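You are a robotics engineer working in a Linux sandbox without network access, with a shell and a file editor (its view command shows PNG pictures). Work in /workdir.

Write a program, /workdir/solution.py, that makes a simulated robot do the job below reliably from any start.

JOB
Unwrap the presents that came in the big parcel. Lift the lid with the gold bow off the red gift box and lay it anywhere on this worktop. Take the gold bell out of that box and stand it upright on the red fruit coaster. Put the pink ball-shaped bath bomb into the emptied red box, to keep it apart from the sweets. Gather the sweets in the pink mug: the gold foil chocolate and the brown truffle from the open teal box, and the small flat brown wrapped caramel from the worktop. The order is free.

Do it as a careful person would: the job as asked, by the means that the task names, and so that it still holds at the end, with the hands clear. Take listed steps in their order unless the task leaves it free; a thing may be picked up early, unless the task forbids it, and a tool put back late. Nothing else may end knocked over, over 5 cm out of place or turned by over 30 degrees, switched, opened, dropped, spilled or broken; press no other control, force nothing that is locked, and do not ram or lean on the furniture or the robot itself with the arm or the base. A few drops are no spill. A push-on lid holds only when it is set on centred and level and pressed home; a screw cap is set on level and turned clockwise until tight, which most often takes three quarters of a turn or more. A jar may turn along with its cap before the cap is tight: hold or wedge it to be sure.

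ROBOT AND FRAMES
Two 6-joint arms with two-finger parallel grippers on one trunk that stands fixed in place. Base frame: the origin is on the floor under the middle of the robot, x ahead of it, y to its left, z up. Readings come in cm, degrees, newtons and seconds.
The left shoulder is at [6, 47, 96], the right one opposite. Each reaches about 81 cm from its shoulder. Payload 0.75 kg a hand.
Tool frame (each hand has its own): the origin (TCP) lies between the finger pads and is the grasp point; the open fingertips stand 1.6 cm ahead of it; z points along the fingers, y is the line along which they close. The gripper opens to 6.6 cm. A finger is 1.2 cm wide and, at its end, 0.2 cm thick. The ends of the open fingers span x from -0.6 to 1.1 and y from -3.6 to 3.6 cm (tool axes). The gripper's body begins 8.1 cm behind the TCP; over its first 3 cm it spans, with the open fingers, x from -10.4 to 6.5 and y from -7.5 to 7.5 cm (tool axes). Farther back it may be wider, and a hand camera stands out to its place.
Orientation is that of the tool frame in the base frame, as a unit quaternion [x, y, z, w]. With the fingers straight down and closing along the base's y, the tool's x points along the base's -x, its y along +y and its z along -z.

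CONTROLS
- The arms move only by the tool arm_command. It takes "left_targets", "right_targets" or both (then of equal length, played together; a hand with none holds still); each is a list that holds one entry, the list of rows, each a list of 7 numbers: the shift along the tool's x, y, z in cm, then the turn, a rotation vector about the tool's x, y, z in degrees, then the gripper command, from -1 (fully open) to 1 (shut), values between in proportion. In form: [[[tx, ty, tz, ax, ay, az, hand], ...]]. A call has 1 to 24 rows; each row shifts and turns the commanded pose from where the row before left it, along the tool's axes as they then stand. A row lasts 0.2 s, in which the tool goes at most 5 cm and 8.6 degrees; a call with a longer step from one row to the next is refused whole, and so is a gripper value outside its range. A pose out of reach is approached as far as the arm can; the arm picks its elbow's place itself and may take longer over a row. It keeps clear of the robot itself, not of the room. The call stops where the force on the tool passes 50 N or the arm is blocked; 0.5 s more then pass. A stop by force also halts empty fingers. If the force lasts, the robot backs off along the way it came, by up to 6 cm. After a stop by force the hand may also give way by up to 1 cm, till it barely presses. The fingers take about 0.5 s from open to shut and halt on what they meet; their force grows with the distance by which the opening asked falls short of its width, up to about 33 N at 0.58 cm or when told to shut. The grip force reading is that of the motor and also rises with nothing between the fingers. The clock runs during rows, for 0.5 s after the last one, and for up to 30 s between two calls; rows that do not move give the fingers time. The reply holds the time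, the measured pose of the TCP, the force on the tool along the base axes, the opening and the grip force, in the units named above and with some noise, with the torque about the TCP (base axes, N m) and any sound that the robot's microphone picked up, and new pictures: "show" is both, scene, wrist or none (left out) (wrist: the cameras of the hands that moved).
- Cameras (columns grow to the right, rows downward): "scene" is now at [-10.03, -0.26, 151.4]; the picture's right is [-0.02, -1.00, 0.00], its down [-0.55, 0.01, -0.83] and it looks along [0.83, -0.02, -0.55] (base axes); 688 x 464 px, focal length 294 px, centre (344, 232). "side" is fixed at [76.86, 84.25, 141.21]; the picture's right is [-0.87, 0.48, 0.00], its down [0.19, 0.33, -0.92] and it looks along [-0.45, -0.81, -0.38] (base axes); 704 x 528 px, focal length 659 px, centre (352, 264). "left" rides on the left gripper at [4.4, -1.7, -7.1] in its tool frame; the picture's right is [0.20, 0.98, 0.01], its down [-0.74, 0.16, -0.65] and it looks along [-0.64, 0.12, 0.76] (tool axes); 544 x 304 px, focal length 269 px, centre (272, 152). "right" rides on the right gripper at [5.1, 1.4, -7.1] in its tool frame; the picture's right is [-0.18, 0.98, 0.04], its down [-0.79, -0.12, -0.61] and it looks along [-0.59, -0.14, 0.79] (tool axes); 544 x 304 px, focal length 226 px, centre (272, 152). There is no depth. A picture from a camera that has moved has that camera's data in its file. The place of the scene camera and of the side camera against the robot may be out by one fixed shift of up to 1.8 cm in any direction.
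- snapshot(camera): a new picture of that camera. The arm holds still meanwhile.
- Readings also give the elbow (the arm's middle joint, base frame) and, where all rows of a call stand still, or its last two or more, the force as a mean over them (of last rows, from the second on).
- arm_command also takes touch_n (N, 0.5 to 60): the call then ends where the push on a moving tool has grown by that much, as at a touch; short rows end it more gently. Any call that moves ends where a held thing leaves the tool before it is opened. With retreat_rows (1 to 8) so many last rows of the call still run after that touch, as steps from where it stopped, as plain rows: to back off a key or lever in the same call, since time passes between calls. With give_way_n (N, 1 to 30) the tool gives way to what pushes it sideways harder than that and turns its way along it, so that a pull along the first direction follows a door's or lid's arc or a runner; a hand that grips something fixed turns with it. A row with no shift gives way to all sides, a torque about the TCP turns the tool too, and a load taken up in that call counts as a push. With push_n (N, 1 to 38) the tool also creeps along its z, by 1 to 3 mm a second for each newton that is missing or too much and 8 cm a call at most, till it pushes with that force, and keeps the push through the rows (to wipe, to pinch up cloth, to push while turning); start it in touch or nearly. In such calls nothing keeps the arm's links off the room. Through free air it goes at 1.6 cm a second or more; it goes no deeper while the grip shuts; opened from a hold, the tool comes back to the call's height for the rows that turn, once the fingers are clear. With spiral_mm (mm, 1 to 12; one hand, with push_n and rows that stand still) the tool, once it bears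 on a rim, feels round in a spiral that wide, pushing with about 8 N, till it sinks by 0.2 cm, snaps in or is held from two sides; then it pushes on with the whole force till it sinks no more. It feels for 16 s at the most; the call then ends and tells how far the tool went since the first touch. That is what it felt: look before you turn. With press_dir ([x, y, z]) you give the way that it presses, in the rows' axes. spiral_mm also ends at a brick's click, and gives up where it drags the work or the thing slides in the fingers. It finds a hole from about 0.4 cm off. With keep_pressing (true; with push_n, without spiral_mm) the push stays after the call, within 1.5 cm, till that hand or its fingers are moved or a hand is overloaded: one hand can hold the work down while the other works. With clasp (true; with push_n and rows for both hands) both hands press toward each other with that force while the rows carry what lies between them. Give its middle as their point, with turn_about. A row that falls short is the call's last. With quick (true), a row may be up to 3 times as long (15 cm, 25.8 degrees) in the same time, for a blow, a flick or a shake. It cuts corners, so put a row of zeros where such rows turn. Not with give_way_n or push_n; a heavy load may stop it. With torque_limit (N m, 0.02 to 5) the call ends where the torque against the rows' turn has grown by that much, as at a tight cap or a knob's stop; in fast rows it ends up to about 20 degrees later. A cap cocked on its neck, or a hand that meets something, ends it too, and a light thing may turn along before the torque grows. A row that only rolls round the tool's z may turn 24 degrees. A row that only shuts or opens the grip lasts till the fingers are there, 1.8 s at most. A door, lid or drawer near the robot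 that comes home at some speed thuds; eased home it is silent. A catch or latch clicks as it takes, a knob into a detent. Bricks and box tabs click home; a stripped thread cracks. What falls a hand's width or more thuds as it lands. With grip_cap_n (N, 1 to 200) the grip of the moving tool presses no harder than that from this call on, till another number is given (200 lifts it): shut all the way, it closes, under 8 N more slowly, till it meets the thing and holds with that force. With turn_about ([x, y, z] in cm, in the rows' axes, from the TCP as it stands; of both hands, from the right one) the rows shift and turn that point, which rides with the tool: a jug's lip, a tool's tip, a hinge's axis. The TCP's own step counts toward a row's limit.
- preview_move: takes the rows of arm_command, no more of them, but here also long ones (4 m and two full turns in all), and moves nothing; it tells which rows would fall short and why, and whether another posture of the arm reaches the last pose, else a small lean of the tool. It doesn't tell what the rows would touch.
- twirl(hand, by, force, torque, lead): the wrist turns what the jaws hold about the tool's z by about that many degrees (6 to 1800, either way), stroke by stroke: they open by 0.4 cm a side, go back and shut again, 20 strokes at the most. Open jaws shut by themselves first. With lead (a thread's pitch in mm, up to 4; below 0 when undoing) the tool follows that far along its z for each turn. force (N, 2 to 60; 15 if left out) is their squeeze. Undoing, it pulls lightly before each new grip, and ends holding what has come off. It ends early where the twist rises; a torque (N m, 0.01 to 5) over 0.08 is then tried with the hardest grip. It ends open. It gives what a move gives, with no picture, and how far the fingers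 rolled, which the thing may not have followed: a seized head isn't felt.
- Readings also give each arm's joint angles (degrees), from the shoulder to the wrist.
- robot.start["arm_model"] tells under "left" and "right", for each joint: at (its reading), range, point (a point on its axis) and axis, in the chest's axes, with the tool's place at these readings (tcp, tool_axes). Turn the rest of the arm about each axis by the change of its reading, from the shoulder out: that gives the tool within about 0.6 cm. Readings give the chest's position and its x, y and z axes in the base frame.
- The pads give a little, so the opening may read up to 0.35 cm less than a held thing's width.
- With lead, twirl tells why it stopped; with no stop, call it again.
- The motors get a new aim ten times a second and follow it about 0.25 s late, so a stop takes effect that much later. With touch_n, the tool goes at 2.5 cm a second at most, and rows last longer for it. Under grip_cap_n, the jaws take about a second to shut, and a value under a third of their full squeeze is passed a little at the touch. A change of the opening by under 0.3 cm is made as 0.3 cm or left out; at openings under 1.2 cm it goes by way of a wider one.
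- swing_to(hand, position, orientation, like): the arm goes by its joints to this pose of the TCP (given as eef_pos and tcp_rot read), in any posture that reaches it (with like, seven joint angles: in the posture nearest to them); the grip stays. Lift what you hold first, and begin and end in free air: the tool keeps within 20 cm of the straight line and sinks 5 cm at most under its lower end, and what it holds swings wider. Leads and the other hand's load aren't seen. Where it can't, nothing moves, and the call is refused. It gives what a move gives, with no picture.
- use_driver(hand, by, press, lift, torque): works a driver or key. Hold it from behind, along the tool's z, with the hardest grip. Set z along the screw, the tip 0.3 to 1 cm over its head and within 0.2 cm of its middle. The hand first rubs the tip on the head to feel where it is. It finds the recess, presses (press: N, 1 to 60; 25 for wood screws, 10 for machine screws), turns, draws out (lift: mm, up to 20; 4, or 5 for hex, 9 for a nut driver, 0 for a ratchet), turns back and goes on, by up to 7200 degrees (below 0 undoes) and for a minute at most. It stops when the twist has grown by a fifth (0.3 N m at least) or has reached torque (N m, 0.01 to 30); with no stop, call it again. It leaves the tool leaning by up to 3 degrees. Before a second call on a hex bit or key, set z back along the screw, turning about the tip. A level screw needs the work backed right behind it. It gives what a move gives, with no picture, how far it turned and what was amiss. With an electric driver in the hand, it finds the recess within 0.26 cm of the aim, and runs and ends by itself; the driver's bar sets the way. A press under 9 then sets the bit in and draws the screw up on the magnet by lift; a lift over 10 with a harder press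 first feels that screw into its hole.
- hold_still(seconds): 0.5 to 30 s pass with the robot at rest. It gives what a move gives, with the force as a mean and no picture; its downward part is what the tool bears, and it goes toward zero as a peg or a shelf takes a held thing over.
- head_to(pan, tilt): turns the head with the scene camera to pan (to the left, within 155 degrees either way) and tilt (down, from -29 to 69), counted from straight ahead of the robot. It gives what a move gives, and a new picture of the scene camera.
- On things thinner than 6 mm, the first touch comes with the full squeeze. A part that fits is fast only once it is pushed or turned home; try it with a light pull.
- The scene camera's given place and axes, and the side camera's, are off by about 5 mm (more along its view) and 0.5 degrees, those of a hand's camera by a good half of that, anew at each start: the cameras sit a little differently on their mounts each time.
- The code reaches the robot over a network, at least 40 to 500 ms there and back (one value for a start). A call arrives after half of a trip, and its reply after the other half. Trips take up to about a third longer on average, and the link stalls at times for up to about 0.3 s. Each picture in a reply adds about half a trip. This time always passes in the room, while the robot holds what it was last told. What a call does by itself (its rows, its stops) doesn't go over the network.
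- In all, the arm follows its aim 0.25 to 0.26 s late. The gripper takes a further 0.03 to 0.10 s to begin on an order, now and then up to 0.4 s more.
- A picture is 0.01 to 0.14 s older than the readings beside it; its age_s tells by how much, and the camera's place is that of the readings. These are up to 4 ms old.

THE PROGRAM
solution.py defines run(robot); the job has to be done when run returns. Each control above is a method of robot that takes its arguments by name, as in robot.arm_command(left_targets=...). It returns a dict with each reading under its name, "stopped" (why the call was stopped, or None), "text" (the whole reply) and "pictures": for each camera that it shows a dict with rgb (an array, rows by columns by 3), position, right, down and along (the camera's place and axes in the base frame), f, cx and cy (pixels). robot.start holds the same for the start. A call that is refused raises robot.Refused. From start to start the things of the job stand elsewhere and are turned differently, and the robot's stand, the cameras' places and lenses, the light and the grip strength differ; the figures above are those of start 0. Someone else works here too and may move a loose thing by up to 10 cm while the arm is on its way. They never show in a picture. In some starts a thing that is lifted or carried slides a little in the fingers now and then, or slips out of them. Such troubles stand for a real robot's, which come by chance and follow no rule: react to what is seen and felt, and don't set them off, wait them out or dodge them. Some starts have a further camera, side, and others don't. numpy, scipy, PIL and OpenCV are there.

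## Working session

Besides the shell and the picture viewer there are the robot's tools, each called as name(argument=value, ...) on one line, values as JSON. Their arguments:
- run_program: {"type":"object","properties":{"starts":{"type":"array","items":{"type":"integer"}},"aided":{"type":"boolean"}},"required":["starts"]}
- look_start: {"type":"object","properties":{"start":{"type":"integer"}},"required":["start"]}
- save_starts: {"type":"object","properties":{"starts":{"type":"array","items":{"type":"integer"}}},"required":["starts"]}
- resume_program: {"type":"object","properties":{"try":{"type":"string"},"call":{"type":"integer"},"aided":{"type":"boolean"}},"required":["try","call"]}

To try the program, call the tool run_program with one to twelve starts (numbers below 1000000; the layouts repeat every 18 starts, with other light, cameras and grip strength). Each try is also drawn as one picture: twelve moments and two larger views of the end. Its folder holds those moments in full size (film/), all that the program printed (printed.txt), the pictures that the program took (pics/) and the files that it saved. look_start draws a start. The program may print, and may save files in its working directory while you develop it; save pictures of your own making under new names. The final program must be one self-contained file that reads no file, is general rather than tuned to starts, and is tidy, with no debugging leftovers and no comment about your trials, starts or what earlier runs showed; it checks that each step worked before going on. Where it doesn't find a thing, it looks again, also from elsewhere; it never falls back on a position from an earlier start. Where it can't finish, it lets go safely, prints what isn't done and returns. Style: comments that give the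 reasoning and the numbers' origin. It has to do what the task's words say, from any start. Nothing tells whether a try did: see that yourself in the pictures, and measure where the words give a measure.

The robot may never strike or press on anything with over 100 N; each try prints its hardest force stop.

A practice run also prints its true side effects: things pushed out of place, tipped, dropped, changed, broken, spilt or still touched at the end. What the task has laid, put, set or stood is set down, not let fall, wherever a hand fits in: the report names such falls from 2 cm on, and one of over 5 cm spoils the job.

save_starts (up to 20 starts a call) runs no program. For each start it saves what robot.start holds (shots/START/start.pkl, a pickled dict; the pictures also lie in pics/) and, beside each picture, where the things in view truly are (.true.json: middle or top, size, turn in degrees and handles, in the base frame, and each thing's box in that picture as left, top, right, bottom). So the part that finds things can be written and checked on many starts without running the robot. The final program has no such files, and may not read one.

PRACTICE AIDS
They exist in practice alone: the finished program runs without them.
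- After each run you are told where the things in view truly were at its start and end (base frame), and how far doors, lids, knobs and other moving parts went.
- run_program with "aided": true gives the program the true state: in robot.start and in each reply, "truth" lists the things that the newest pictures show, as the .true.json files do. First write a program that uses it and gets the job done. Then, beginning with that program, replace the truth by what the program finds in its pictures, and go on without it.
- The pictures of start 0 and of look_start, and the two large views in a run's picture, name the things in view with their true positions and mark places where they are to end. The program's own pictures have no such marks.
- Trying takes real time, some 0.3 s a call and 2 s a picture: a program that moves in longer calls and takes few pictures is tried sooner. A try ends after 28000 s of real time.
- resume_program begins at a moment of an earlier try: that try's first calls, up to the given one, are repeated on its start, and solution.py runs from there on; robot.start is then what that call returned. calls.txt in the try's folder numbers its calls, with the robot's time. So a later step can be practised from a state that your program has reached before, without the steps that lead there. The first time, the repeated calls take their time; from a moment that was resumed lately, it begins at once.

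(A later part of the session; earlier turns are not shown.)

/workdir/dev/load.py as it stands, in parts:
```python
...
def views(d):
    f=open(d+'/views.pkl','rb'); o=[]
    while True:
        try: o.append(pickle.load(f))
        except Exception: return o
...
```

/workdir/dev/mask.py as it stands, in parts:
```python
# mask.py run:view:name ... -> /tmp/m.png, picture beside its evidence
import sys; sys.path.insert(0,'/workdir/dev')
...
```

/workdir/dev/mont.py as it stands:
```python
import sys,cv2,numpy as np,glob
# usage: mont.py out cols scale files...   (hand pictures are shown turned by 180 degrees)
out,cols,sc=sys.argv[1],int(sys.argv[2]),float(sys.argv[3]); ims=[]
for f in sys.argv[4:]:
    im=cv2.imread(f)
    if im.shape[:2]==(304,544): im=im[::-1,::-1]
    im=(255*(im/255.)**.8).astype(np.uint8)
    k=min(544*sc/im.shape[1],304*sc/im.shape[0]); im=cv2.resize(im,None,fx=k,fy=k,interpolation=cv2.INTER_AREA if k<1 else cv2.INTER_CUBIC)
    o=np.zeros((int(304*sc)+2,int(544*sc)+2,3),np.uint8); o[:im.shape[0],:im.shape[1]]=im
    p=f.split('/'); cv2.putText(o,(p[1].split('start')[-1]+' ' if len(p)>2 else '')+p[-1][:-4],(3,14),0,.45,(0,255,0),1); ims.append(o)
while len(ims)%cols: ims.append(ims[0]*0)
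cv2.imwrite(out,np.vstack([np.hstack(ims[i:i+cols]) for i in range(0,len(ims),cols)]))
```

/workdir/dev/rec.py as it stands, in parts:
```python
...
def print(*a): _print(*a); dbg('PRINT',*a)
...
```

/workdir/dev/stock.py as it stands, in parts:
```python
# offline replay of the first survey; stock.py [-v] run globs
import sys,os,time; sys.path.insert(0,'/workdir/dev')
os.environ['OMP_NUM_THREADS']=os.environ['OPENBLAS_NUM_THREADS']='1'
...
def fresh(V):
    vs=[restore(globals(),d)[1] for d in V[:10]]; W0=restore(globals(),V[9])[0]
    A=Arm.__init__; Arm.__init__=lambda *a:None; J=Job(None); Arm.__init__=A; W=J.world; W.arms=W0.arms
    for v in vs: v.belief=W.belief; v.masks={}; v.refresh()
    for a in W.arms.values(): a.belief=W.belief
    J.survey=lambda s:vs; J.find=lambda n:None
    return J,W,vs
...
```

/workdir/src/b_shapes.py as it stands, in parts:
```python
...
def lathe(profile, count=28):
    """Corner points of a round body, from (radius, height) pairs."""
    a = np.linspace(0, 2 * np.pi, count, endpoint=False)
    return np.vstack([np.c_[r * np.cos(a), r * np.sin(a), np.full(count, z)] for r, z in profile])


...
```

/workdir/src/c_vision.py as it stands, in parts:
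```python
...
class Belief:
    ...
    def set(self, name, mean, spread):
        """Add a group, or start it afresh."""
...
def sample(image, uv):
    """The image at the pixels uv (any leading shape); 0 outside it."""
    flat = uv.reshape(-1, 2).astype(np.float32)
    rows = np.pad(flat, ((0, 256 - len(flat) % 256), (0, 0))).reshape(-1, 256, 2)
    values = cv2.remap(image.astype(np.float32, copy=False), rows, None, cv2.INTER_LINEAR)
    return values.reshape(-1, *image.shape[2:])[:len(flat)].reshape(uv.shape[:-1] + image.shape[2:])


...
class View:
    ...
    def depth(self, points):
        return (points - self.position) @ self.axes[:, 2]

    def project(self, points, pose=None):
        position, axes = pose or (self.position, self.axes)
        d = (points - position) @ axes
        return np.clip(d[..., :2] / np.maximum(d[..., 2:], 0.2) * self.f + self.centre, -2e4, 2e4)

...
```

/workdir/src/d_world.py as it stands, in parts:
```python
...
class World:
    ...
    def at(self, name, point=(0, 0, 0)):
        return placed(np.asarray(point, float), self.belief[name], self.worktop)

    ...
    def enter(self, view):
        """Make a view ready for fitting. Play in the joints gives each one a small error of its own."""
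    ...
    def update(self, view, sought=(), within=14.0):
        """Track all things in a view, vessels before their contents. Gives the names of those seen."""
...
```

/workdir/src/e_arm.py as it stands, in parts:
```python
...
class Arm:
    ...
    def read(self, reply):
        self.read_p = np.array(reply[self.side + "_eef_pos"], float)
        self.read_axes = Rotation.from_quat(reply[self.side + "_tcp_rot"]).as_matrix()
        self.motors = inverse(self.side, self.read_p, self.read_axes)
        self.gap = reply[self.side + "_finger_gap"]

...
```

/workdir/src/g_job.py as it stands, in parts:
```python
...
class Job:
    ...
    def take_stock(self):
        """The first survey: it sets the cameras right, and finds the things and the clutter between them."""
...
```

```bash
cd /workdir && python - <<'E'
def rd(f):
    o={}
    for l in open(f).read().split('\n')[:-2]:
        r,_,x=l.partition(' ')
        for e in x.split('; '):
            if e: o[r[1:3]+'_'+r[9:]+' '+e.split(' ')[0]]=e.split(' ',1)[1]
    return o
a,b=rd('/tmp/reg0.txt'),rd('/tmp/reg1.txt')
print('NEW',[f'{k} {b[k]}' for k in b if k not in a]); print('FIXED',[k for k in a if k not in b])
print('; '.join(f'{k} {b[k]}' for k in b if k in a and not(k[:2]=='15' and 'mug' in k) and 'cara' not in k))
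E
sed -n '/ERRAND caramel/,/ERRAND lid/p' runs/018_start9/out.txt | head -24 | cut -c1-150; sed -n '/ERRAND caramel/,/ERRAND lid/p' runs/018_start17/out.txt | head -14 | cut -c1-150; grep 'cand car' runs/018_start{4,9,17}/out.txt | cut -c1-200
```

```text
NEW ['15_3 27l:truf miss e0.2>0.2 s0.20 f0.70', '15_6 38l:foil miss e0.1>0.1 s0.19 f0.74', '18_14 31s:mug miss e0.2>0.2 s0.32 f1.00', '18_17 31s:mug miss e0.3>0.3 s0.33 f1.00', '18_17 43s:mug miss e0.3>0.3 s0.38 f1.00', '18_9 38l:foil miss e0.0>0.0 s0.14 f0.62']
FIXED []
15_0 56r:gift miss e0.2>0.2 s0.11 f0.89; 15_0 57r:gift miss e0.2>0.2 s0.08 f0.88; 15_0 68s:coas miss e0.1>0.1 s-0.04 f0.99; 15_10 82s:coas miss e0.0>0.0 s-0.09 f0.96; 15_10 96l:bath miss e0.1>0.1 s-0.06 f0.88; 15_10 97l:bath miss e0.1>0.1 s-0.21 f0.73; 15_10 98l:bath miss e0.1>0.1 s-0.46 f0.56; 15_11 56l:gift miss e0.1>0.1 s-0.02 f0.37; 15_11 57l:gift miss e0.1>0.1 s-0.01 f0.37; 15_11 74l:bath miss e0.3>0.3 s-0.16 f0.90; 15_2 36l:foil miss e0.2>0.2 s0.04 f0.59; 15_2 72l:red  miss e0.2>0.2 s0.22 f0.60; 15_2 73l:red  miss e0.2>0.2 s0.18 f0.57; 15_3 60l:gift miss e0.1>0.1 s0.13 f0.65; 15_3 61l:gift miss e0.1>0.1 s0.12 f0.65; 15_5 26r:truf miss e0.3>0.3 s0.00 f0.00; 15_5 28r:truf miss e0.3>0.3 s-0.01 f0.17; 15_5 64r:lid miss e0.4>0.4 s0.21 f0.66; 15_5 80r:bath WRONG e0.8>0.8 s0.78 f1.00; 15_5 81r:bath WRONG e0.8>0.8 s0.87 f1.00; 15_5 82r:bath WRONG e0.8>0.7 s0.89 f1.00; 15_5 83r:bath WRONG e0.7>0.7 s0.90 f1.00; 15_6 26l:truf miss e0.2>0.2 s0.09 f0.89; 15_6 36l:foil miss e0.1>0.1 s-0.02 f0.31; 15_6 68s:coas miss e0.3>0.3 s0.16 f0.89; 15_7 55r:gift miss e0.1>0.1 s0.36 f0.99; 15_7 56r:gift miss e0.0>0.0 s0.00 f0.95; 15_7 57r:gift miss e0.0>0.0 s0.02 f0.87; 18_1 38l:foil miss e0.1>0.1 s0.09 f0.78; 18_1 62r:gift miss e0.1>0.1 s0.12 f0.52; 18_1 63r:gift miss e0.1>0.1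 s0.12 f0.53; 18_1 72l:bell GONE e0.2>0.2 s-0.02 f0.34; 18_1 78l:bell miss e0.2>0.2 s0.02 f0.42; 18_1 84l:red  miss e0.2>0.2 s0.24 f0.59; 18_14 55s:mug miss e0.2>0.2 s0.09 f1.00; 18_14 74s:coas miss e0.1>0.1 s-0.01 f0.86; 18_14 114l:bath WRONG e0.4>0.7 s0.32 f0.97; 18_15 55s:mug miss e0.2>0.2 s-0.15 f1.00; 18_15 74s:coas miss e0.1>0.1 s0.04 f0.89; 18_15 80r:bath WRONG e0.5>0.6 s0.82 f0.93; 18_15 81r:bath WRONG e0.6>0.7 s0.51 f0.73; 18_15 82r:bath miss e0.7>0.7 s0.17 f0.52; 18_15 94l:bath WRONG e0.5>0.7 s0.77 f0.86; 18_16 37l:foil miss e0.2>0.2 s0.37 f0.59; 18_16 39l:foil miss e0.2>0.2 s-0.04 f0.22; 18_16 75s:coas miss e0.1>0.1 s0.21 f0.92; 18_16 100l:red  miss e2.2>2.2 s-0.10 f0.41; 18_16 101l:red  miss e2.2>2.2 s-0.07 f0.35; 18_8 38l:foil miss e0.2>0.2 s-0.01 f0.29; 18_8 88l:bath miss e0.3>0.3 s0.12 f0.51; 18_9 90l:bell WRONG e0.1>3.2 s-0.01 f0.61; 18_9 92s:coas miss e0.2>0.2 s-0.06 f0.88
136 ERRAND caramel
137 view56 s all: GIFT0 TEAL0 MUG0 COAS1 BATH0 
139 view57 l mug: MUG0 COAS0 CARA0 mug[ 0.19  0.18 -0.04]
142 view58 l cara: CARA0 cara[ 49.3  -16.29  -0.07]
142 PRINT caramel: no hand can reach the caramel and carry it on
144 view59 s all: GIFT0 TEAL0 MUG0 COAS1 BATH0 
147 view60 l mug: MUG0 COAS0 CARA0 mug[ 0.17  0.18 -0.04]
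150 view61 l cara: CARA0 cara[ 49.36 -16.29  -0.08]
150 PRINT caramel: no hand can reach the caramel and carry it on
152 view62 s all: GIFT0 TEAL0 MUG0 COAS1 BATH0 
154 view63 l mug: MUG0 COAS0 CARA0 mug[ 0.16  0.18 -0.04]
157 view64 l cara: CARA0 cara[ 49.43 -16.3   -0.08]
157 PRINT caramel: no hand can reach the caramel and carry it on
159 view65 s all: GIFT0 TEAL0 MUG0 COAS1 BATH0 
162 view66 l mug: MUG0 COAS0 CARA0 mug[ 0.15  0.18 -0.04]
165 view67 l cara: CARA0 cara[ 49.44 -16.29  -0.08]
165 PRINT caramel: no hand can reach the caramel and carry it on
167 view68 s all: GIFT0 TEAL0 MUG0 COAS1 BATH0 
170 view69 l mug: MUG0 COAS0 CARA0 mug[ 0.14  0.18 -0.03]
173 view70 l cara: CARA0 cara[ 49.44 -16.28  -0.08]
173 PRINT caramel: no hand can reach the caramel and carry it on
175 view71 s all: GIFT0 TEAL0 MUG0 COAS1 BATH0 
178 view72 l mug: MUG0 COAS0 CARA0 mug[ 0.12  0.17 -0.02]
181 view73 l cara: CARA0 cara[ 49.44 -16.29  -0.09]
107 ERRAND caramel
108 view47 s all: GIFT0 TEAL0 MUG0 COAS1 BATH0 
110 view48 l mug: MUG0 COAS0 mug[-0.79  0.19  0.09]
112 view49 l cara:  
115 view50 l cara:  
118 view51 l cara:  
120 view52 l cara:  
143 cand caramel [ 71.61  61.57   0.   -97.05] [77.43 55.8   0.   74.55] [84.  43.   0.  36.6]
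145 view53 l cara: CARA10,0 cara[27.16 10.82  0.06]
145 PLAN caramel_grips left [ 31.8   1.3 180. ] cost 5.46 p [66.7 44.8 93.5] q [-10  41  56  28  66 -63] clutter:0.5
145   route False room 0.91 -0.78 h 21 26 31 31 31 31 31 29 24 19 18 13
148 view54 l cara: mug- 
148 PRINT caramel: the caramel is no longer where it was
150 view55 s all: GIFT1 TEAL0 MUG0 COAS1 BATH0 
runs/018_start4/out.txt: 22 cand caramel [33.2  42.39  0.   48.52] [ 59.41  47.61   0.   -11.93] [ 53.8   -7.35   0.   -90.  ] [63.61 33.    0.   10.16]
runs/018_start9/out.txt: 23 cand caramel [83.17 39.65  0.   -6.22] [  34.     56.17    0.   -104.1 ] [87.17 58.    0.    0.  ] [82.78 55.    0.   26.03] [ 60.61  66.78   0.   -52.05]
runs/018_start17/out.txt: 23 cand caramel [ 82.78  42.24   0.   -20.32] [ 39.61  35.2    0.   -18.97] [ 78.    81.04   0.   -81.6 ] [57.78 34.39  0.   27.79] [36.41 82.83  0.   95.7 ]
runs/018_start17/out.txt:143 cand caramel [ 71.61  61.57   0.   -97.05] [77.43 55.8   0.   74.55] [84.  43.   0.  36.6]
runs/018_start17/out.txt:185 cand caramel [58.61 65.2   0.   24.26] [88.13 64.    0.   48.53]
runs/018_start17/out.txt:459 cand caramel [70.76 81.3   0.   53.4 ]
runs/018_start17/out.txt:528 cand caramel [79.9  82.45  0.   48.11]
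```

```bash
cd /workdir
cat > /tmp/mk.py <<'E'
import sys; sys.path.insert(0,'/workdir/dev')
from stock import *
def one(r):
    V=views(r); J,W,vs=fresh(V); J.take_stock(); T=V[0]['T']
    t=None
    for d in V:
        if 'caramel' in d['T']: t=d['T']['caramel'][:2]+(W.at('gift')-T['red box'][:3])[:2]; break
    if t is None:
        d=[d for d in V if d['tag']=='shut' and 'caramel' in d['standing']]; d=[x for x in V if x['tag']==['caramel',None]][1]; t=d['belief']['mean'][d['belief']['slots']['caramel']][:2]
    return r.split('/')[-1],(W.belief.__dict__,W.standing,W.casts,W.clutter.votes.astype(np.float16),t)
import multiprocessing as mp
R=sorted(sum([glob.glob('/workdir/runs/'+a) for a in sys.argv[1:]],[]))
D=pickle.load(open('/workdir/dev/stocks.pkl','rb')) if os.path.exists('/workdir/dev/stocks.pkl') else {}
D.update(mp.Pool().map(one,R)); pickle.dump(D,open('/workdir/dev/stocks.pkl','wb'))
for r in D: print(r[9:],D[r][4],end='; ')
E
cp /tmp/mk.py dev/mkstocks.py; python /tmp/mk.py '015_*' '018_*'
cat >> dev/stock.py <<'E'
def stocks():
    for r,(b,st,casts,votes,t) in pickle.load(open('/workdir/dev/stocks.pkl','rb')).items():
        V=views('/workdir/runs/'+r); J,W,vs=fresh(V); W.belief.__dict__.update(b); W.standing=set(st); W.casts=casts; W.clutter.votes=votes.astype(np.float32)
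        for v in vs: W.enter(v)
        yield r,V,W,vs,t
E
cat > /tmp/c.py <<'E'
import sys; sys.path.insert(0,'/workdir/dev')
from stock import *
ims=[]
def crop(v,p,n=88,cm=14):
    c=v.project(p); w=int(cm*v.f/v.depth(p)); im=np.ascontiguousarray((255*(v.rgb[...,::-1]/255.)**.7).astype(np.uint8))
    return cv2.resize(cv2.getRectSubPix(im,(w,w),tuple(map(float,c))),(n,n),interpolation=cv2.INTER_AREA)
for r,V,W,vs,t in stocks():
    p=np.r_[t,W.worktop+.8]; sc=[sample(v.clear,v.project(p+lathe([(3,0)]))).mean()-.002*v.depth(p) if v.depth(p)>5 else -9 for v in vs[1:]]
    c=[crop(vs[0],p,70)]+[crop(vs[1+i],p,70) for i in np.argsort(sc)[::-1][:3]]
    ims.append(np.vstack(c)); cv2.putText(ims[-1],r[9:],(2,10),0,.4,(0,255,0))
cv2.imwrite('/tmp/m.png',np.hstack(ims))
E
python /tmp/c.py; python dev/mont.py /tmp/m2.png 3 0.75 runs/018_start9/v58.jpg runs/018_start17/v{18,49,53}.jpg runs/018_start9/v{19,20}.jpg
```

```text
multiprocessing.pool.RemoteTraceback: 
"""
Traceback (most recent call last):
  File "/tmp/mk.py", line 7, in one
    if 'caramel' in d['T']: t=d['T']['caramel'][:2]+(W.at('gift')-T['red box'][:3])[:2]; break
                                                                  ~^^^^^^^^^^^
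KeyError: 'red box'
"""

The above exception was the direct cause of the following exception:

Traceback (most recent call last):
  File "/tmp/mk.py", line 14, in <module>
    D.update(mp.Pool().map(one,R)); pickle.dump(D,open('/workdir/dev/stocks.pkl','wb'))
             ~~~~~~~~~~~~~^^^^^^^
KeyError: 'red box'
Traceback (most recent call last):
  File "/tmp/c.py", line 7, in <module>
    for r,V,W,vs,t in stocks():
                      ~~~~~~^^
  File "/workdir/dev/stock.py", line 42, in stocks
    for r,(b,st,casts,votes,t) in pickle.load(open('/workdir/dev/stocks.pkl','rb')).items():
                                              ~~~~^^^^^^^^^^^^^^^^^^^^^^^^^^^^^^^^
FileNotFoundError: [Errno 2] No such file or directory: '/workdir/dev/stocks.pkl'
```

View /tmp/m.png

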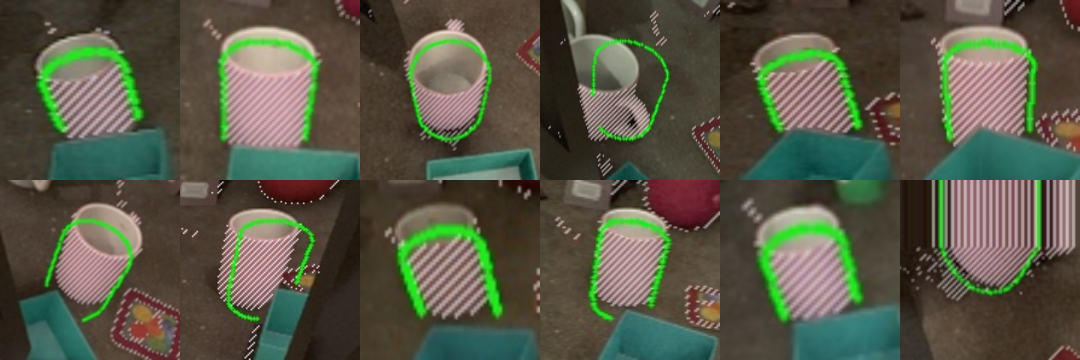

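View /tmp/m2.png

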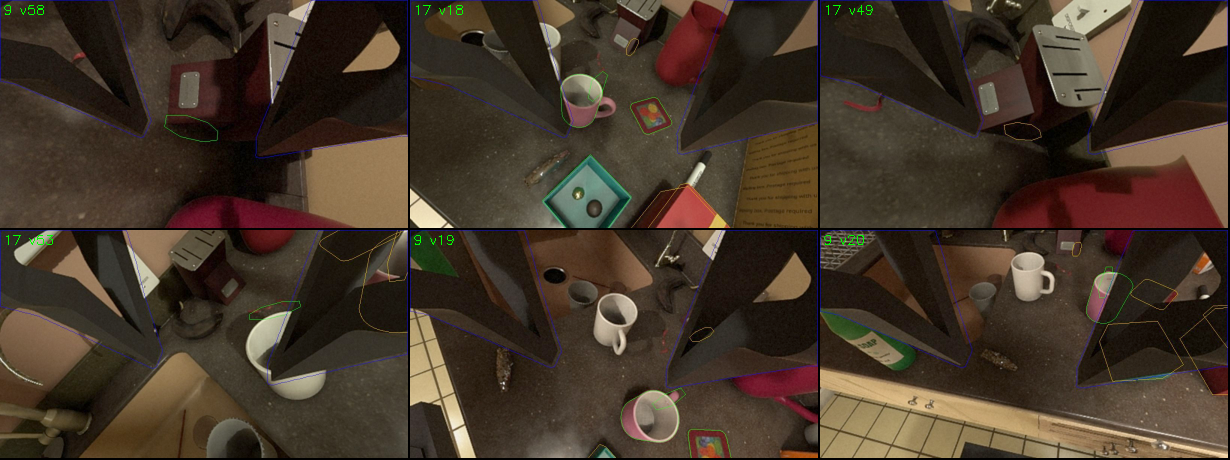

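```bash
cd /workdir && wc -l src/*.py && cat src/b_shapes.py src/c_vision.py
```

```text
  105 src/a_kin.py
  115 src/b_shapes.py
  330 src/c_vision.py
  423 src/d_world.py
  198 src/e_arm.py
  228 src/f_plan.py
  397 src/g_job.py
 1796 total


# ---------------------------------------------------------------------------------------- shapes

def block(xs, ys, zs):
    return np.array(list(itertools.product(xs, ys, zs)), float)


def square(side, low, high):
    return block((-side / 2, side / 2), (-side / 2, side / 2), (low, high))


def lathe(profile, count=28):
    """Corner points of a round body, from (radius, height) pairs."""
    a = np.linspace(0, 2 * np.pi, count, endpoint=False)
    return np.vstack([np.c_[r * np.cos(a), r * np.sin(a), np.full(count, z)] for r, z in profile])


def ball(width, height):
    a = np.linspace(0.1, np.pi - 0.1, 13)
    return lathe(zip(width / 2 * np.sin(a), height / 2 * (1 - np.cos(a))))


class Kind:
    """How a thing looks: convex parts about its foot, and the colour class that fills them."""

    def __init__(self, parts, colour, period=0, size_spread=0.005, hollow=None, marks=(), extras=(), wall=0.0):
        self.parts, self.colour, self.size_spread = parts, colour, size_spread
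        self.period = period  # the turn after which it looks the same; 0 for a round thing
        self.hollow = hollow  # an opening that shows another colour
        self.marks = marks  # (part, colour, least share): what tells it from things of like colour
        self.extras = list(extras)  # parts to keep clear of that are left out of the outline
        self.wall = wall  # a vessel's wall thickness
        self.ragged = colour == "mottled"  # its outline is known only roughly
        points = np.vstack(parts)
        self.low, self.high = points.min(0), points.max(0)
        self.middle = (self.low + self.high) / 2
        self.small = self.high[1] < 3.5  # it fits into the boxes


# The goods' sizes, as measured. Each thing's own scale is estimated as well, within size_spread.
BOX_SIDE, BOX_HEIGHT, TEAL_SIDE, TEAL_HEIGHT, BOX_FLOOR = 13.05, 9.75, 10.0, 6.25, 0.4
LID_SIDE, LID_HEIGHT, LID_SEAT, BOW_SKEW = 13.8, 2.4, 7.6, 6.5
MUG_RADIUS, MUG_HEIGHT, MUG_FLOOR = 3.92, 9.6, 1.0
COASTER_HEIGHT = 0.4
LID = square(LID_SIDE, 0, LID_HEIGHT)
BOW = block((-4.2, 4.2), (-0.9, 0.9), (LID_HEIGHT, LID_HEIGHT + 1.8))
KNOT = square(5, LID_HEIGHT, LID_HEIGHT + 0.6)
MUG_HANDLE = block((MUG_RADIUS, 7.7), (-0.7, 0.7), (2.0, 8.5))
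BELL_SKIRT = lathe([(3.1, 0), (3.1, 0.2), (2.15, 1.6)])
BELL_DOME = lathe([(2.15, 1.6), (1.65, 3.9), (0.8, 4.85)])
BELL_STEM = lathe([(0.36, 4.8), (0.36, 6.0), (0.46, 6.7)], 12)
BELL_KNOB = lathe([(0.46, 6.7), (0.6, 7.35), (0.24, 8.3)], 12)
KINDS = {
    "gift": Kind([square(BOX_SIDE, 0, BOX_HEIGHT), LID + LID_SEAT * UP], "red with gold", 90,
                 marks=[(KNOT + LID_SEAT * UP, "gold", 0.25)], extras=[BOW + LID_SEAT * UP]),
    "red box": Kind([square(BOX_SIDE, 0, BOX_HEIGHT)], "red", 90, wall=0.3),
    "lid": Kind([LID], "red with gold", 90, marks=[(KNOT, "gold", 0.25)], extras=[BOW]),
    "teal box": Kind([square(TEAL_SIDE, 0, TEAL_HEIGHT)], "teal", 90, wall=0.3),
    "mug": Kind([lathe([(3.1, 0), (3.6, 0.35), (3.85, 1.2), (MUG_RADIUS, MUG_HEIGHT)])], "pink",
                hollow=lathe([(MUG_RADIUS + 0.05, MUG_HEIGHT)]), extras=[MUG_HANDLE], wall=0.45),
    "coaster": Kind([np.vstack([lathe([(1.3, 0), (1.3, COASTER_HEIGHT)], 12) + corner
                                for corner in square(6.7, 0, 0)[::2]])], "colourful", 90,
                    marks=[(square(8.8, 0, 0.4), "red", 0.3), (square(5.8, 0, 0.4), "green or blue", 0.08)]),
    "bath bomb": Kind([ball(6.1, 5.8)], "pale", size_spread=0.05, marks=[(ball(5, 5.5), "rosy", 0.3)]),
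    "bell": Kind([BELL_SKIRT, BELL_DOME, BELL_STEM, BELL_KNOB], "brass or wood"),
    "truffle": Kind([ball(3.1, 2.2)], "cocoa", size_spread=0.02, marks=[(ball(2.5, 2.2), "dull", 0.6)]),
    "foil chocolate": Kind([ball(2.35, 1.8)], "foil", size_spread=0.02),
    "caramel": Kind([np.vstack([block((-4.7, 4.7), (-0.7, 0.7), (0.7,)),
                                block((-2.0, 2.0), (-1.35, 1.35), (0.3, 1.1)),
                                block((-1.7, 1.7), (-0.6, 0.6), (0, 1.8))])], "mottled", 180,
                    marks=[(block((-4, 4), (-1, 1), (0.9,)), *mark) for mark in (("dull", 0.8), ("brownish", 0.3))]),
}
# Inside a box, glossy things mirror its colour (of the bell only the knob stands out), and its floor glares.
BOXED_KINDS = {"bell": Kind([BELL_KNOB], "brass or wood"),
               "truffle": Kind(KINDS["truffle"].parts, "cocoa on teal"),
               "bath bomb": Kind(KINDS["bath bomb"].parts, "pale on red")}


def placed(points, state, worktop):
    """A thing's points in the base frame; state: x, y, foot over worktop, yaw, width and height scale."""
    a = np.radians(state[3])
    c, s = np.cos(a) * state[4], np.sin(a) * state[4]
    return points @ np.array([[c, s, 0], [-s, c, 0], [0, 0, state[5]]]) + [state[0], state[1], state[2] + worktop]


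# Sections of a finger in the tool frame, measured in pictures: z, x from and to, and how far its
# inner and outer faces lie outside half the gap.
FINGER = np.array([[1.45, -0.04, 0.97, 0.0, 0.1], [-2.0, -1.18, 1.6, 0.28, 1.67], [-3.4, -1.9, 1.85, 0.45, 2.4],
                   [-5.3, -2.7, 2.9, 0.7, 2.8], [-6.4, -2.0, 2.2, 0.85, 2.85], [-8.1, -2.0, 2.0, 0.9, 2.85]])
# The rest of the hand: the fingers' rail, the motor, and the large bracket on the side of -x.
HAND_BLOCKS = [block((-2.1, 2.1), (-7.6, 7.6), (-10.6, -8.1)), block((-3.8, 3.0), (-3.0, 3.0), (-22.0, -10.6)),
               block((-12.0, -3.8), (-2.4, 2.4), (-15.5, -9.8))]


def finger_slice(i, gap, sign):
    return np.vstack([block((x0, x1), sign * (gap / 2 + np.array([y0, y1])), (z,))
                      for z, x0, x1, y0, y1 in FINGER[i:i + 2]])


def hand_parts(gap):
    return [finger_slice(i, gap, sign) for sign in (-1, 1) for i in range(len(FINGER) - 1)] + HAND_BLOCKS


def hand_spheres(gap, lens):
    """Points along the hand's edges, each with the radius that has to stay free around it."""
    spheres = [[*(lens + [0.3, 0, -0.5]), 1.9]]
    for z in np.linspace(FINGER[0, 0], -7.5, 12):
        x0, x1, _, y = (np.interp(z, FINGER[::-1, 0], column[::-1]) for column in FINGER.T[1:])
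        spheres += [[x, sign * (gap / 2 + y), z, 0] for x in (x0, x1) for sign in (-1, 1)]
    for part in HAND_BLOCKS:
        xs, ys, zs = (np.linspace(a, b, int((b - a) / step) + 2)
                      for a, b, step in zip(part.min(0), part.max(0), (3, 2.5, 7)))
        spheres += [[*point, 0.3] for point in block(xs, ys, zs) if point[2] == zs[-1] or abs(point[1]) == ys[-1]]
    return np.array(spheres)


# ------------------------------------------------------------------------------ estimation, vision

class Belief:
    """A Gaussian over named groups of unknowns."""

    def __init__(self):
        self.mean, self.cov, self.slots = np.zeros(0), np.zeros((0, 0)), {}

    def __getitem__(self, name):
        return self.mean[self.slots[name]]

    def set(self, name, mean, spread):
        """Add a group, or start it afresh."""
        if name not in self.slots:
            self.slots[name] = len(self.mean) + np.arange(len(mean))
            self.mean, self.cov = np.pad(self.mean, (0, len(mean))), np.pad(self.cov, (0, len(mean)))
        at = self.slots[name]
        self.mean[at] = mean
        self.cov[at, :] = self.cov[:, at] = 0
        self.loosen(name, spread)

    def loosen(self, name, spread):
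        at = self.slots[name]
        self.cov[at, at] += np.square(spread)

    def saved(self):
        return self.mean.copy(), self.cov.copy()

    def restore(self, saved):
        self.mean, self.cov = (part.copy() for part in saved)

    def spread(self, name):
        return np.sqrt(np.diag(self.cov)[self.slots[name]])

    def pick(self, name):
        return np.eye(len(self.mean))[self.slots[name]]

    def condition(self, h, change, cov):
        """Take in that the quantities h @ mean have changed by so much and now have this covariance."""
        prior = h @ self.cov @ h.T
        gain = np.linalg.solve(prior, h @ self.cov).T
        self.mean = self.mean + gain @ change
        self.cov = self.cov - gain @ (prior - cov) @ gain.T
        self.cov = (self.cov + self.cov.T) / 2


def robust_fit(residuals, u, prior_info, noise, cutoff):
    """Gauss-Newton from u, with a prior about zero and Cauchy weights. Gives u and its covariance."""
    for _ in range(4):
        r = residuals(u)
        jacobian = np.stack([(residuals(u + 1e-3 * step) - r) / 1e-3 for step in np.eye(len(u))], 1)
        weights = 1 / (1 + (r / cutoff) ** 2) / noise ** 2
        cov = np.linalg.inv(prior_info + jacobian.T @ (jacobian * weights[:, None]))
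        u = u - cov @ (prior_info @ u + jacobian.T @ (weights * r))
    return u, cov


def sample(image, uv):
    """The image at the pixels uv (any leading shape); 0 outside it."""
    flat = uv.reshape(-1, 2).astype(np.float32)
    rows = np.pad(flat, ((0, 256 - len(flat) % 256), (0, 0))).reshape(-1, 256, 2)
    values = cv2.remap(image.astype(np.float32, copy=False), rows, None, cv2.INTER_LINEAR)
    return values.reshape(-1, *image.shape[2:])[:len(flat)].reshape(uv.shape[:-1] + image.shape[2:])


def blurred(image, sigma):
    return cv2.GaussianBlur(image.astype(np.float32), (0, 0), sigma)


def disc(radius):
    return cv2.getStructuringElement(cv2.MORPH_ELLIPSE, (2 * int(radius) + 1,) * 2)


def grown(mask, radius):
    return cv2.dilate(mask.astype(np.uint8), disc(radius)) > 0


def closed(mask, radius):
    return cv2.morphologyEx(mask.astype(np.uint8), cv2.MORPH_CLOSE, disc(radius)) > 0


def plugged(mask, area):
    """The mask without its holes of up to that many pixels."""
    holes = ndimage.label(~mask)[0]
    return mask | (np.bincount(holes.ravel()) < area)[holes]


def filled(shape, polygons, origin=(0, 0)):
    mask = np.zeros(shape, np.uint8)
    for polygon in polygons:
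        cv2.fillConvexPoly(mask, np.round((polygon - origin) * 4).astype(np.int32), 1, shift=2)
    return mask > 0


def hull(uv):
    return cv2.convexHull(uv.astype(np.float32), returnPoints=False)[:, 0]


def outline_points(parts, project):
    """Points of the parts that lie on their common outline, their pixels and the outward normals."""
    pixels = [project(part) for part in parts]
    rings = [hull(uv) for uv in pixels]
    points, normals = [], []
    for k, (part, uv, ring) in enumerate(zip(parts, pixels, rings)):
        after = np.roll(ring, -1)
        sides = uv[after] - uv[ring]
        marks = np.r_[0, np.cumsum(length(sides))]
        at = np.interp(np.arange(0.5, 96) / 96 * marks[-1], marks, np.arange(len(marks)))
        i, t = at.astype(int), (at % 1)[:, None]
        normal = sides[i, ::-1] * [1, -1] / length(sides[i])[:, None]
        normal *= np.sign(np.sum(normal * (uv[ring[i]] - uv.mean(0)), 1))[:, None]
        point = part[ring[i]] * (1 - t) + part[after[i]] * t
        others = [pixels[j][rings[j]].astype(np.float32) for j in range(len(parts)) if j != k]
        outer = [all(cv2.pointPolygonTest(other, tuple(map(float, p)), False) < 0 for other in others)
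                 for p in project(point)]
        points.append(point[outer])
        normals.append(normal[outer])
    points = np.vstack(points)
    return points, project(points), np.vstack(normals)


class View:
    """One picture, with what is needed to tell where its camera truly was."""

    def __init__(self, camera, picture, belief, arms):
        self.camera, self.belief, self.f = camera, belief, picture["f"]
        self.rgb = np.ascontiguousarray(picture["rgb"])
        self.shape = self.rgb.shape[:2]
        self.centre = np.array([picture["cx"], picture["cy"]]) - 0.5
        u, _, vt = np.linalg.svd(np.stack([picture["right"], picture["down"], picture["along"]], 1))
        self.given = np.array(picture["position"], float), u @ vt
        self.postures = {side: (arm.motors, arm.gap, arm.load) for side, arm in arms.items()}
        if camera in arms:
            arm = arms[camera]
            self.given = arm.read_axes.T @ (self.given[0] - arm.read_p), arm.read_axes.T @ self.given[1]
        self.smooth = blurred(self.rgb, 0.8)
        self.masks = {}
        self.glimpses = {}  # where things seem to be that were sought here
        self.refresh()

    def mount(self, calibration):
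        """The camera's place and axes on what carries it."""
        return self.given[0] + calibration[-6:-3], self.given[1] @ rotation(calibration[-3:])

    def pose_for(self, calibration):
        position, axes = self.mount(calibration)
        if self.camera in self.postures:
            q = self.postures[self.camera][0]
            p, tool, _ = forward(self.camera, q + joint_error(self.camera, q, calibration))
            position, axes = p + tool @ position, tool @ axes
        wobble = self.belief["wobble"]
        return position + wobble[:3], rotation(wobble[3:]) @ axes

    def refresh(self):
        self.position, self.axes = self.pose_for(self.belief[self.camera])

    def pose_jacobian(self):
        """How the camera's shift and turn depend on all the unknowns."""
        calibration = self.belief[self.camera]
        poses = [self.pose_for(calibration + 0.01 * step) for step in np.eye(len(calibration))]
        shifts = np.array([p - self.position for p, _ in poses])
        turns = rotation_vector(np.array([axes @ self.axes.T for _, axes in poses]))
        return np.hstack([shifts, turns]).T / 0.01 @ self.belief.pick(self.camera) + self.belief.pick("wobble")

    def depth(self, points):
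        return (points - self.position) @ self.axes[:, 2]

    def project(self, points, pose=None):
        position, axes = pose or (self.position, self.axes)
        d = (points - position) @ axes
        return np.clip(d[..., :2] / np.maximum(d[..., 2:], 0.2) * self.f + self.centre, -2e4, 2e4)

    def clearest_gaze(self):
        """The line of sight, in a hand's own frame, that passes farthest from its fingers and load."""
        room = ndimage.distance_transform_edt(np.pad(~self.robot_cover(), 1))
        row, column = np.unravel_index(room.argmax(), room.shape)
        ray = self.given[1] @ np.r_[[column, row] - self.centre, self.f]
        return ray / length(ray)

    def polygon(self, points):
        """The outline of a convex part, cut off just before the lens."""
        d = self.depth(points) - 0.4
        if d.min() < 0:
            a, b = grid(np.flatnonzero(d > 0), np.flatnonzero(d < 0))
            cuts = points[a] + (points[b] - points[a]) * (d[a] / (d[a] - d[b]))[:, None]
            points = np.vstack([points[d > 0], cuts])
        uv = self.project(points)
        return uv[hull(uv)]

    def cover(self, parts):
        return filled(self.shape, [self.polygon(part) for part in parts if self.depth(part).max() > 0.5])

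    def robot_cover(self):
        """The pixels that the robot's own arms and their loads hide."""
        parts = []
        for side, (q, gap, load) in self.postures.items():
            p, tool, elbow = forward(side, q + joint_error(side, q, self.belief[side]))
            parts += [p + part @ tool.T for part in hand_parts(gap) + (load.parts if load else [])]
            if side != self.camera:
                joint = square(7.0, -3.5, 3.5)
                parts += [np.vstack([joint + elbow, joint + end]) for end in (SHOULDER[side], p - HAND * tool[:, 2])]
        return grown(self.cover(parts), 4)

    def balance(self, cast):
        """Colours as log ratios to the worktop's, which takes out the light and the camera's cast."""
        logs = np.log(self.smooth + 3) - cast
        self.redness, self.blueness = logs[..., 0] - logs[..., 1], logs[..., 2] - logs[..., 1]
        self.light = logs.mean(2)

    def mask(self, colour):
        if colour not in self.masks:
            self.masks[colour] = self.classify(colour)
        return self.masks[colour]

    def classify(self, colour):
        """The bounds lie midway between the clusters that these goods form in such log ratios."""
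        a, b = self.redness, self.blueness
        if colour == "red":
            return closed((a > 0.45) & (b < 0.62 * a), 1)
        if colour == "gold":
            return (b < -0.22) & (a < 0.35) & (self.light > 0.2)
        if colour == "red with gold":
            return closed(self.mask("red") | self.mask("gold") & closed(self.mask("red"), 14), 2)
        if colour == "green or blue":
            return (a < -0.05) & (np.hypot(a, b) > 0.2)
        if colour == "teal":
            return plugged((a < -0.28) & (b > -0.35) & (b < 0.5), 6000)
        if colour == "foil":
            # It mirrors the teal box as green, but never shows blue.
            behind = np.median(b[self.mask("teal")]) if self.mask("teal").any() else 0.1
            return grown(plugged(closed(blurred(b, 1) < min(-0.15, behind - 0.24), 3), 600), 1)
        if colour in ("cocoa", "cocoa on teal"):
            least = 0.1 if colour == "cocoa" else -0.27
            return grown(plugged(blurred(a, 1.5) > least, 600), 2)
        if colour == "pink":
            return (a > 0.15) & (a < 0.75) & (b > a - 0.75) & (a + b > 0.22)
        if colour == "rosy":
            return a + b > 0.1
        if colour == "pale":
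            return (b > 0.04) & np.where(self.light > 0.65, a < 0.45, (a + b > 0.17) & (a < 0.3) & (self.light > -0.2))
        if colour == "pale on red":
            return plugged(closed((blurred(b - a, 2) > 0.08) & (self.light > 0), 4), 600)
        if colour == "colourful":
            return closed(np.hypot(a, b) > 0.33, 2)
        if colour == "brass or wood":
            return plugged((a > 0.05) & (a < 0.65) & (b < -0.06) & (a - b > 0.26), 400)
        if colour == "brownish":
            return a - b > 0.15
        if colour == "dull":
            return (np.hypot(a, b) < 0.65) & (self.light < 0.75)
        if colour == "bare":
            return self.bare()
        return self.mottled()

    def bare(self):
        """Even patches that are largely of the worktop's colour, which takes in its shadows and glare."""
        light = blurred(self.light, 1)
        tint = np.hypot(blurred(self.redness, 2), blurred(self.blueness, 2))
        edges = np.hypot(*np.gradient(light)) > 0.07
        patches = ndimage.label(~grown(self.mask("mottled") | edges, 1) & self.clear & (tint < 0.4))[0].ravel()
        sizes = np.bincount(patches)
        typical = np.bincount(patches, ((tint < 0.17) & (np.abs(light + 0.1) < 0.55)).ravel())
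        good = (typical > 0.25 * sizes) & (sizes > 150)
        return closed((good[patches] & (patches > 0)).reshape(self.shape), 2)

    def mottled(self):
        """Where light and tint vary within 4 cm far more than on the worktop, as on crumpled foil."""
        scale = np.clip(self.f / (self.position[2] - self.belief["worktop"][0]), 4, 22)
        values = np.dstack([60 * self.light, 150 * self.redness, 150 * self.blueness])
        values = np.clip(128 + values, 0, 255).astype(np.uint8)
        level = cv2.medianBlur(values, 2 * int(1.9 * scale) + 1)
        # The camera's own grain counts for more in the dark.
        grain = cv2.absdiff(values, level) * np.exp(0.5 * np.clip((level[..., :1] - 128.0) / 60, -2, 0.7))
        plain = self.clear & (np.hypot(self.redness, self.blueness) < 0.2) & (np.abs(self.light) < 0.7)
        grain /= 0.5 + (np.median(blurred(grain, 0.2 * scale)[plain], 0) if plain.sum() > 500 else 2.5)
        busy = np.minimum(grain[..., 0], 3) + np.minimum(length(grain[..., 1:]) / 1.5, 3)
        busy = plugged(closed(blurred(busy, 0.2 * scale) > 3.3, 0.4 * scale), 6 * scale ** 2)
        return ~grown(~busy, 0.2 * scale + 0.5) | (np.hypot(self.redness, self.blueness) > 0.5)

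    def mask_edges(self, mask, uv, normals, reach):
        """How far along each normal the mask ends; nan where it does not."""
        t = np.arange(-reach - 1.5, reach + 1.6, 0.5)
        inside = sample(mask, uv[:, None] + t[:, None] * normals[:, None]) > 0.5
        ends = inside[:, 3:-3] & ~inside[:, 4:-2] & inside[:, :-6] & ~inside[:, 6:]
        t = t[3:-3] + 0.25
        return np.where(ends.any(1), t[np.where(ends, np.abs(t), np.inf).argmin(1)], np.nan)

    def contrast_edges(self, uv, normals):
        """How far along each normal the colour changes fastest, close by; nan where it is even."""
        t = np.arange(-3.5, 3.6, 0.25)
        colours = sample(self.smooth, uv[:, None] + t[:, None] * normals[:, None])
        change, t = length(colours[:, 4:] - colours[:, :-4]), t[2:-2]
        crest = np.maximum(change - 0.8 * change.max(1, keepdims=True), 0) + 1e-9
        clear = (change.max(1) > 3) & (np.abs(t[change.argmax(1)]) < 2.6)
        return np.where(clear, crest @ t / crest.sum(1), np.nan)


class Sighting:
    """How well a thing in a given state explains the pixels of its colour in a view."""

    def __init__(self, view, kind, state, worktop, evidence):
        self.state, self.score, self.fill, self.seen = state, -1.0, 0.0, 0.0
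        parts = [placed(part, state, worktop) for part in kind.parts]
        if min(view.depth(part).min() for part in parts) < 2:
            return
        polygons = [view.polygon(part) for part in parts]
        corners = np.vstack(polygons)
        area = cv2.contourArea(corners[hull(corners)].astype(np.float32))
        rim = int(np.clip(0.1 * np.sqrt(area), 2, 8))
        x0, y0 = np.clip(corners.min(0) - rim - 1, 0, view.shape[::-1]).astype(int)
        x1, y1 = np.clip(corners.max(0) + rim + 2, 0, view.shape[::-1]).astype(int)
        if x1 <= x0 or y1 <= y0:
            return
        mask, known = (pixels[y0:y1, x0:x1] for pixels in evidence)
        body = filled(mask.shape, polygons, (x0, y0))
        self.seen = min(np.count_nonzero(body & known) / area, 1)
        if kind.hollow is not None:
            mouth = view.polygon(placed(kind.hollow, state, worktop))
            body &= ~filled(mask.shape, [mouth], (x0, y0))
            area = max(area - cv2.contourArea(mouth.astype(np.float32)), 0.1 * area)
        around = (cv2.dilate(body.astype(np.uint8), np.ones((2 * rim + 1,) * 2, np.uint8)) > 0) & ~body
        shown, hits = np.count_nonzero(body & known), np.count_nonzero(body & known & mask)
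        self.fill, spill = hits / max(shown, 1), np.count_nonzero(around & known & mask)
        self.score = (1.6 * hits - 0.6 * shown - (0.18 if kind.ragged else 0.27) * np.sqrt(area) / rim * spill) / area
        for part, colour, least in kind.marks:
            spot = filled(mask.shape, [view.polygon(placed(part, state, worktop))], (x0, y0)) & known
            share = np.count_nonzero(spot & view.mask(colour)[y0:y1, x0:x1]) / max(spot.sum(), 1)
            self.score -= 0.8 * max(1 - share / least, 0) * self.seen * spot.any()
```

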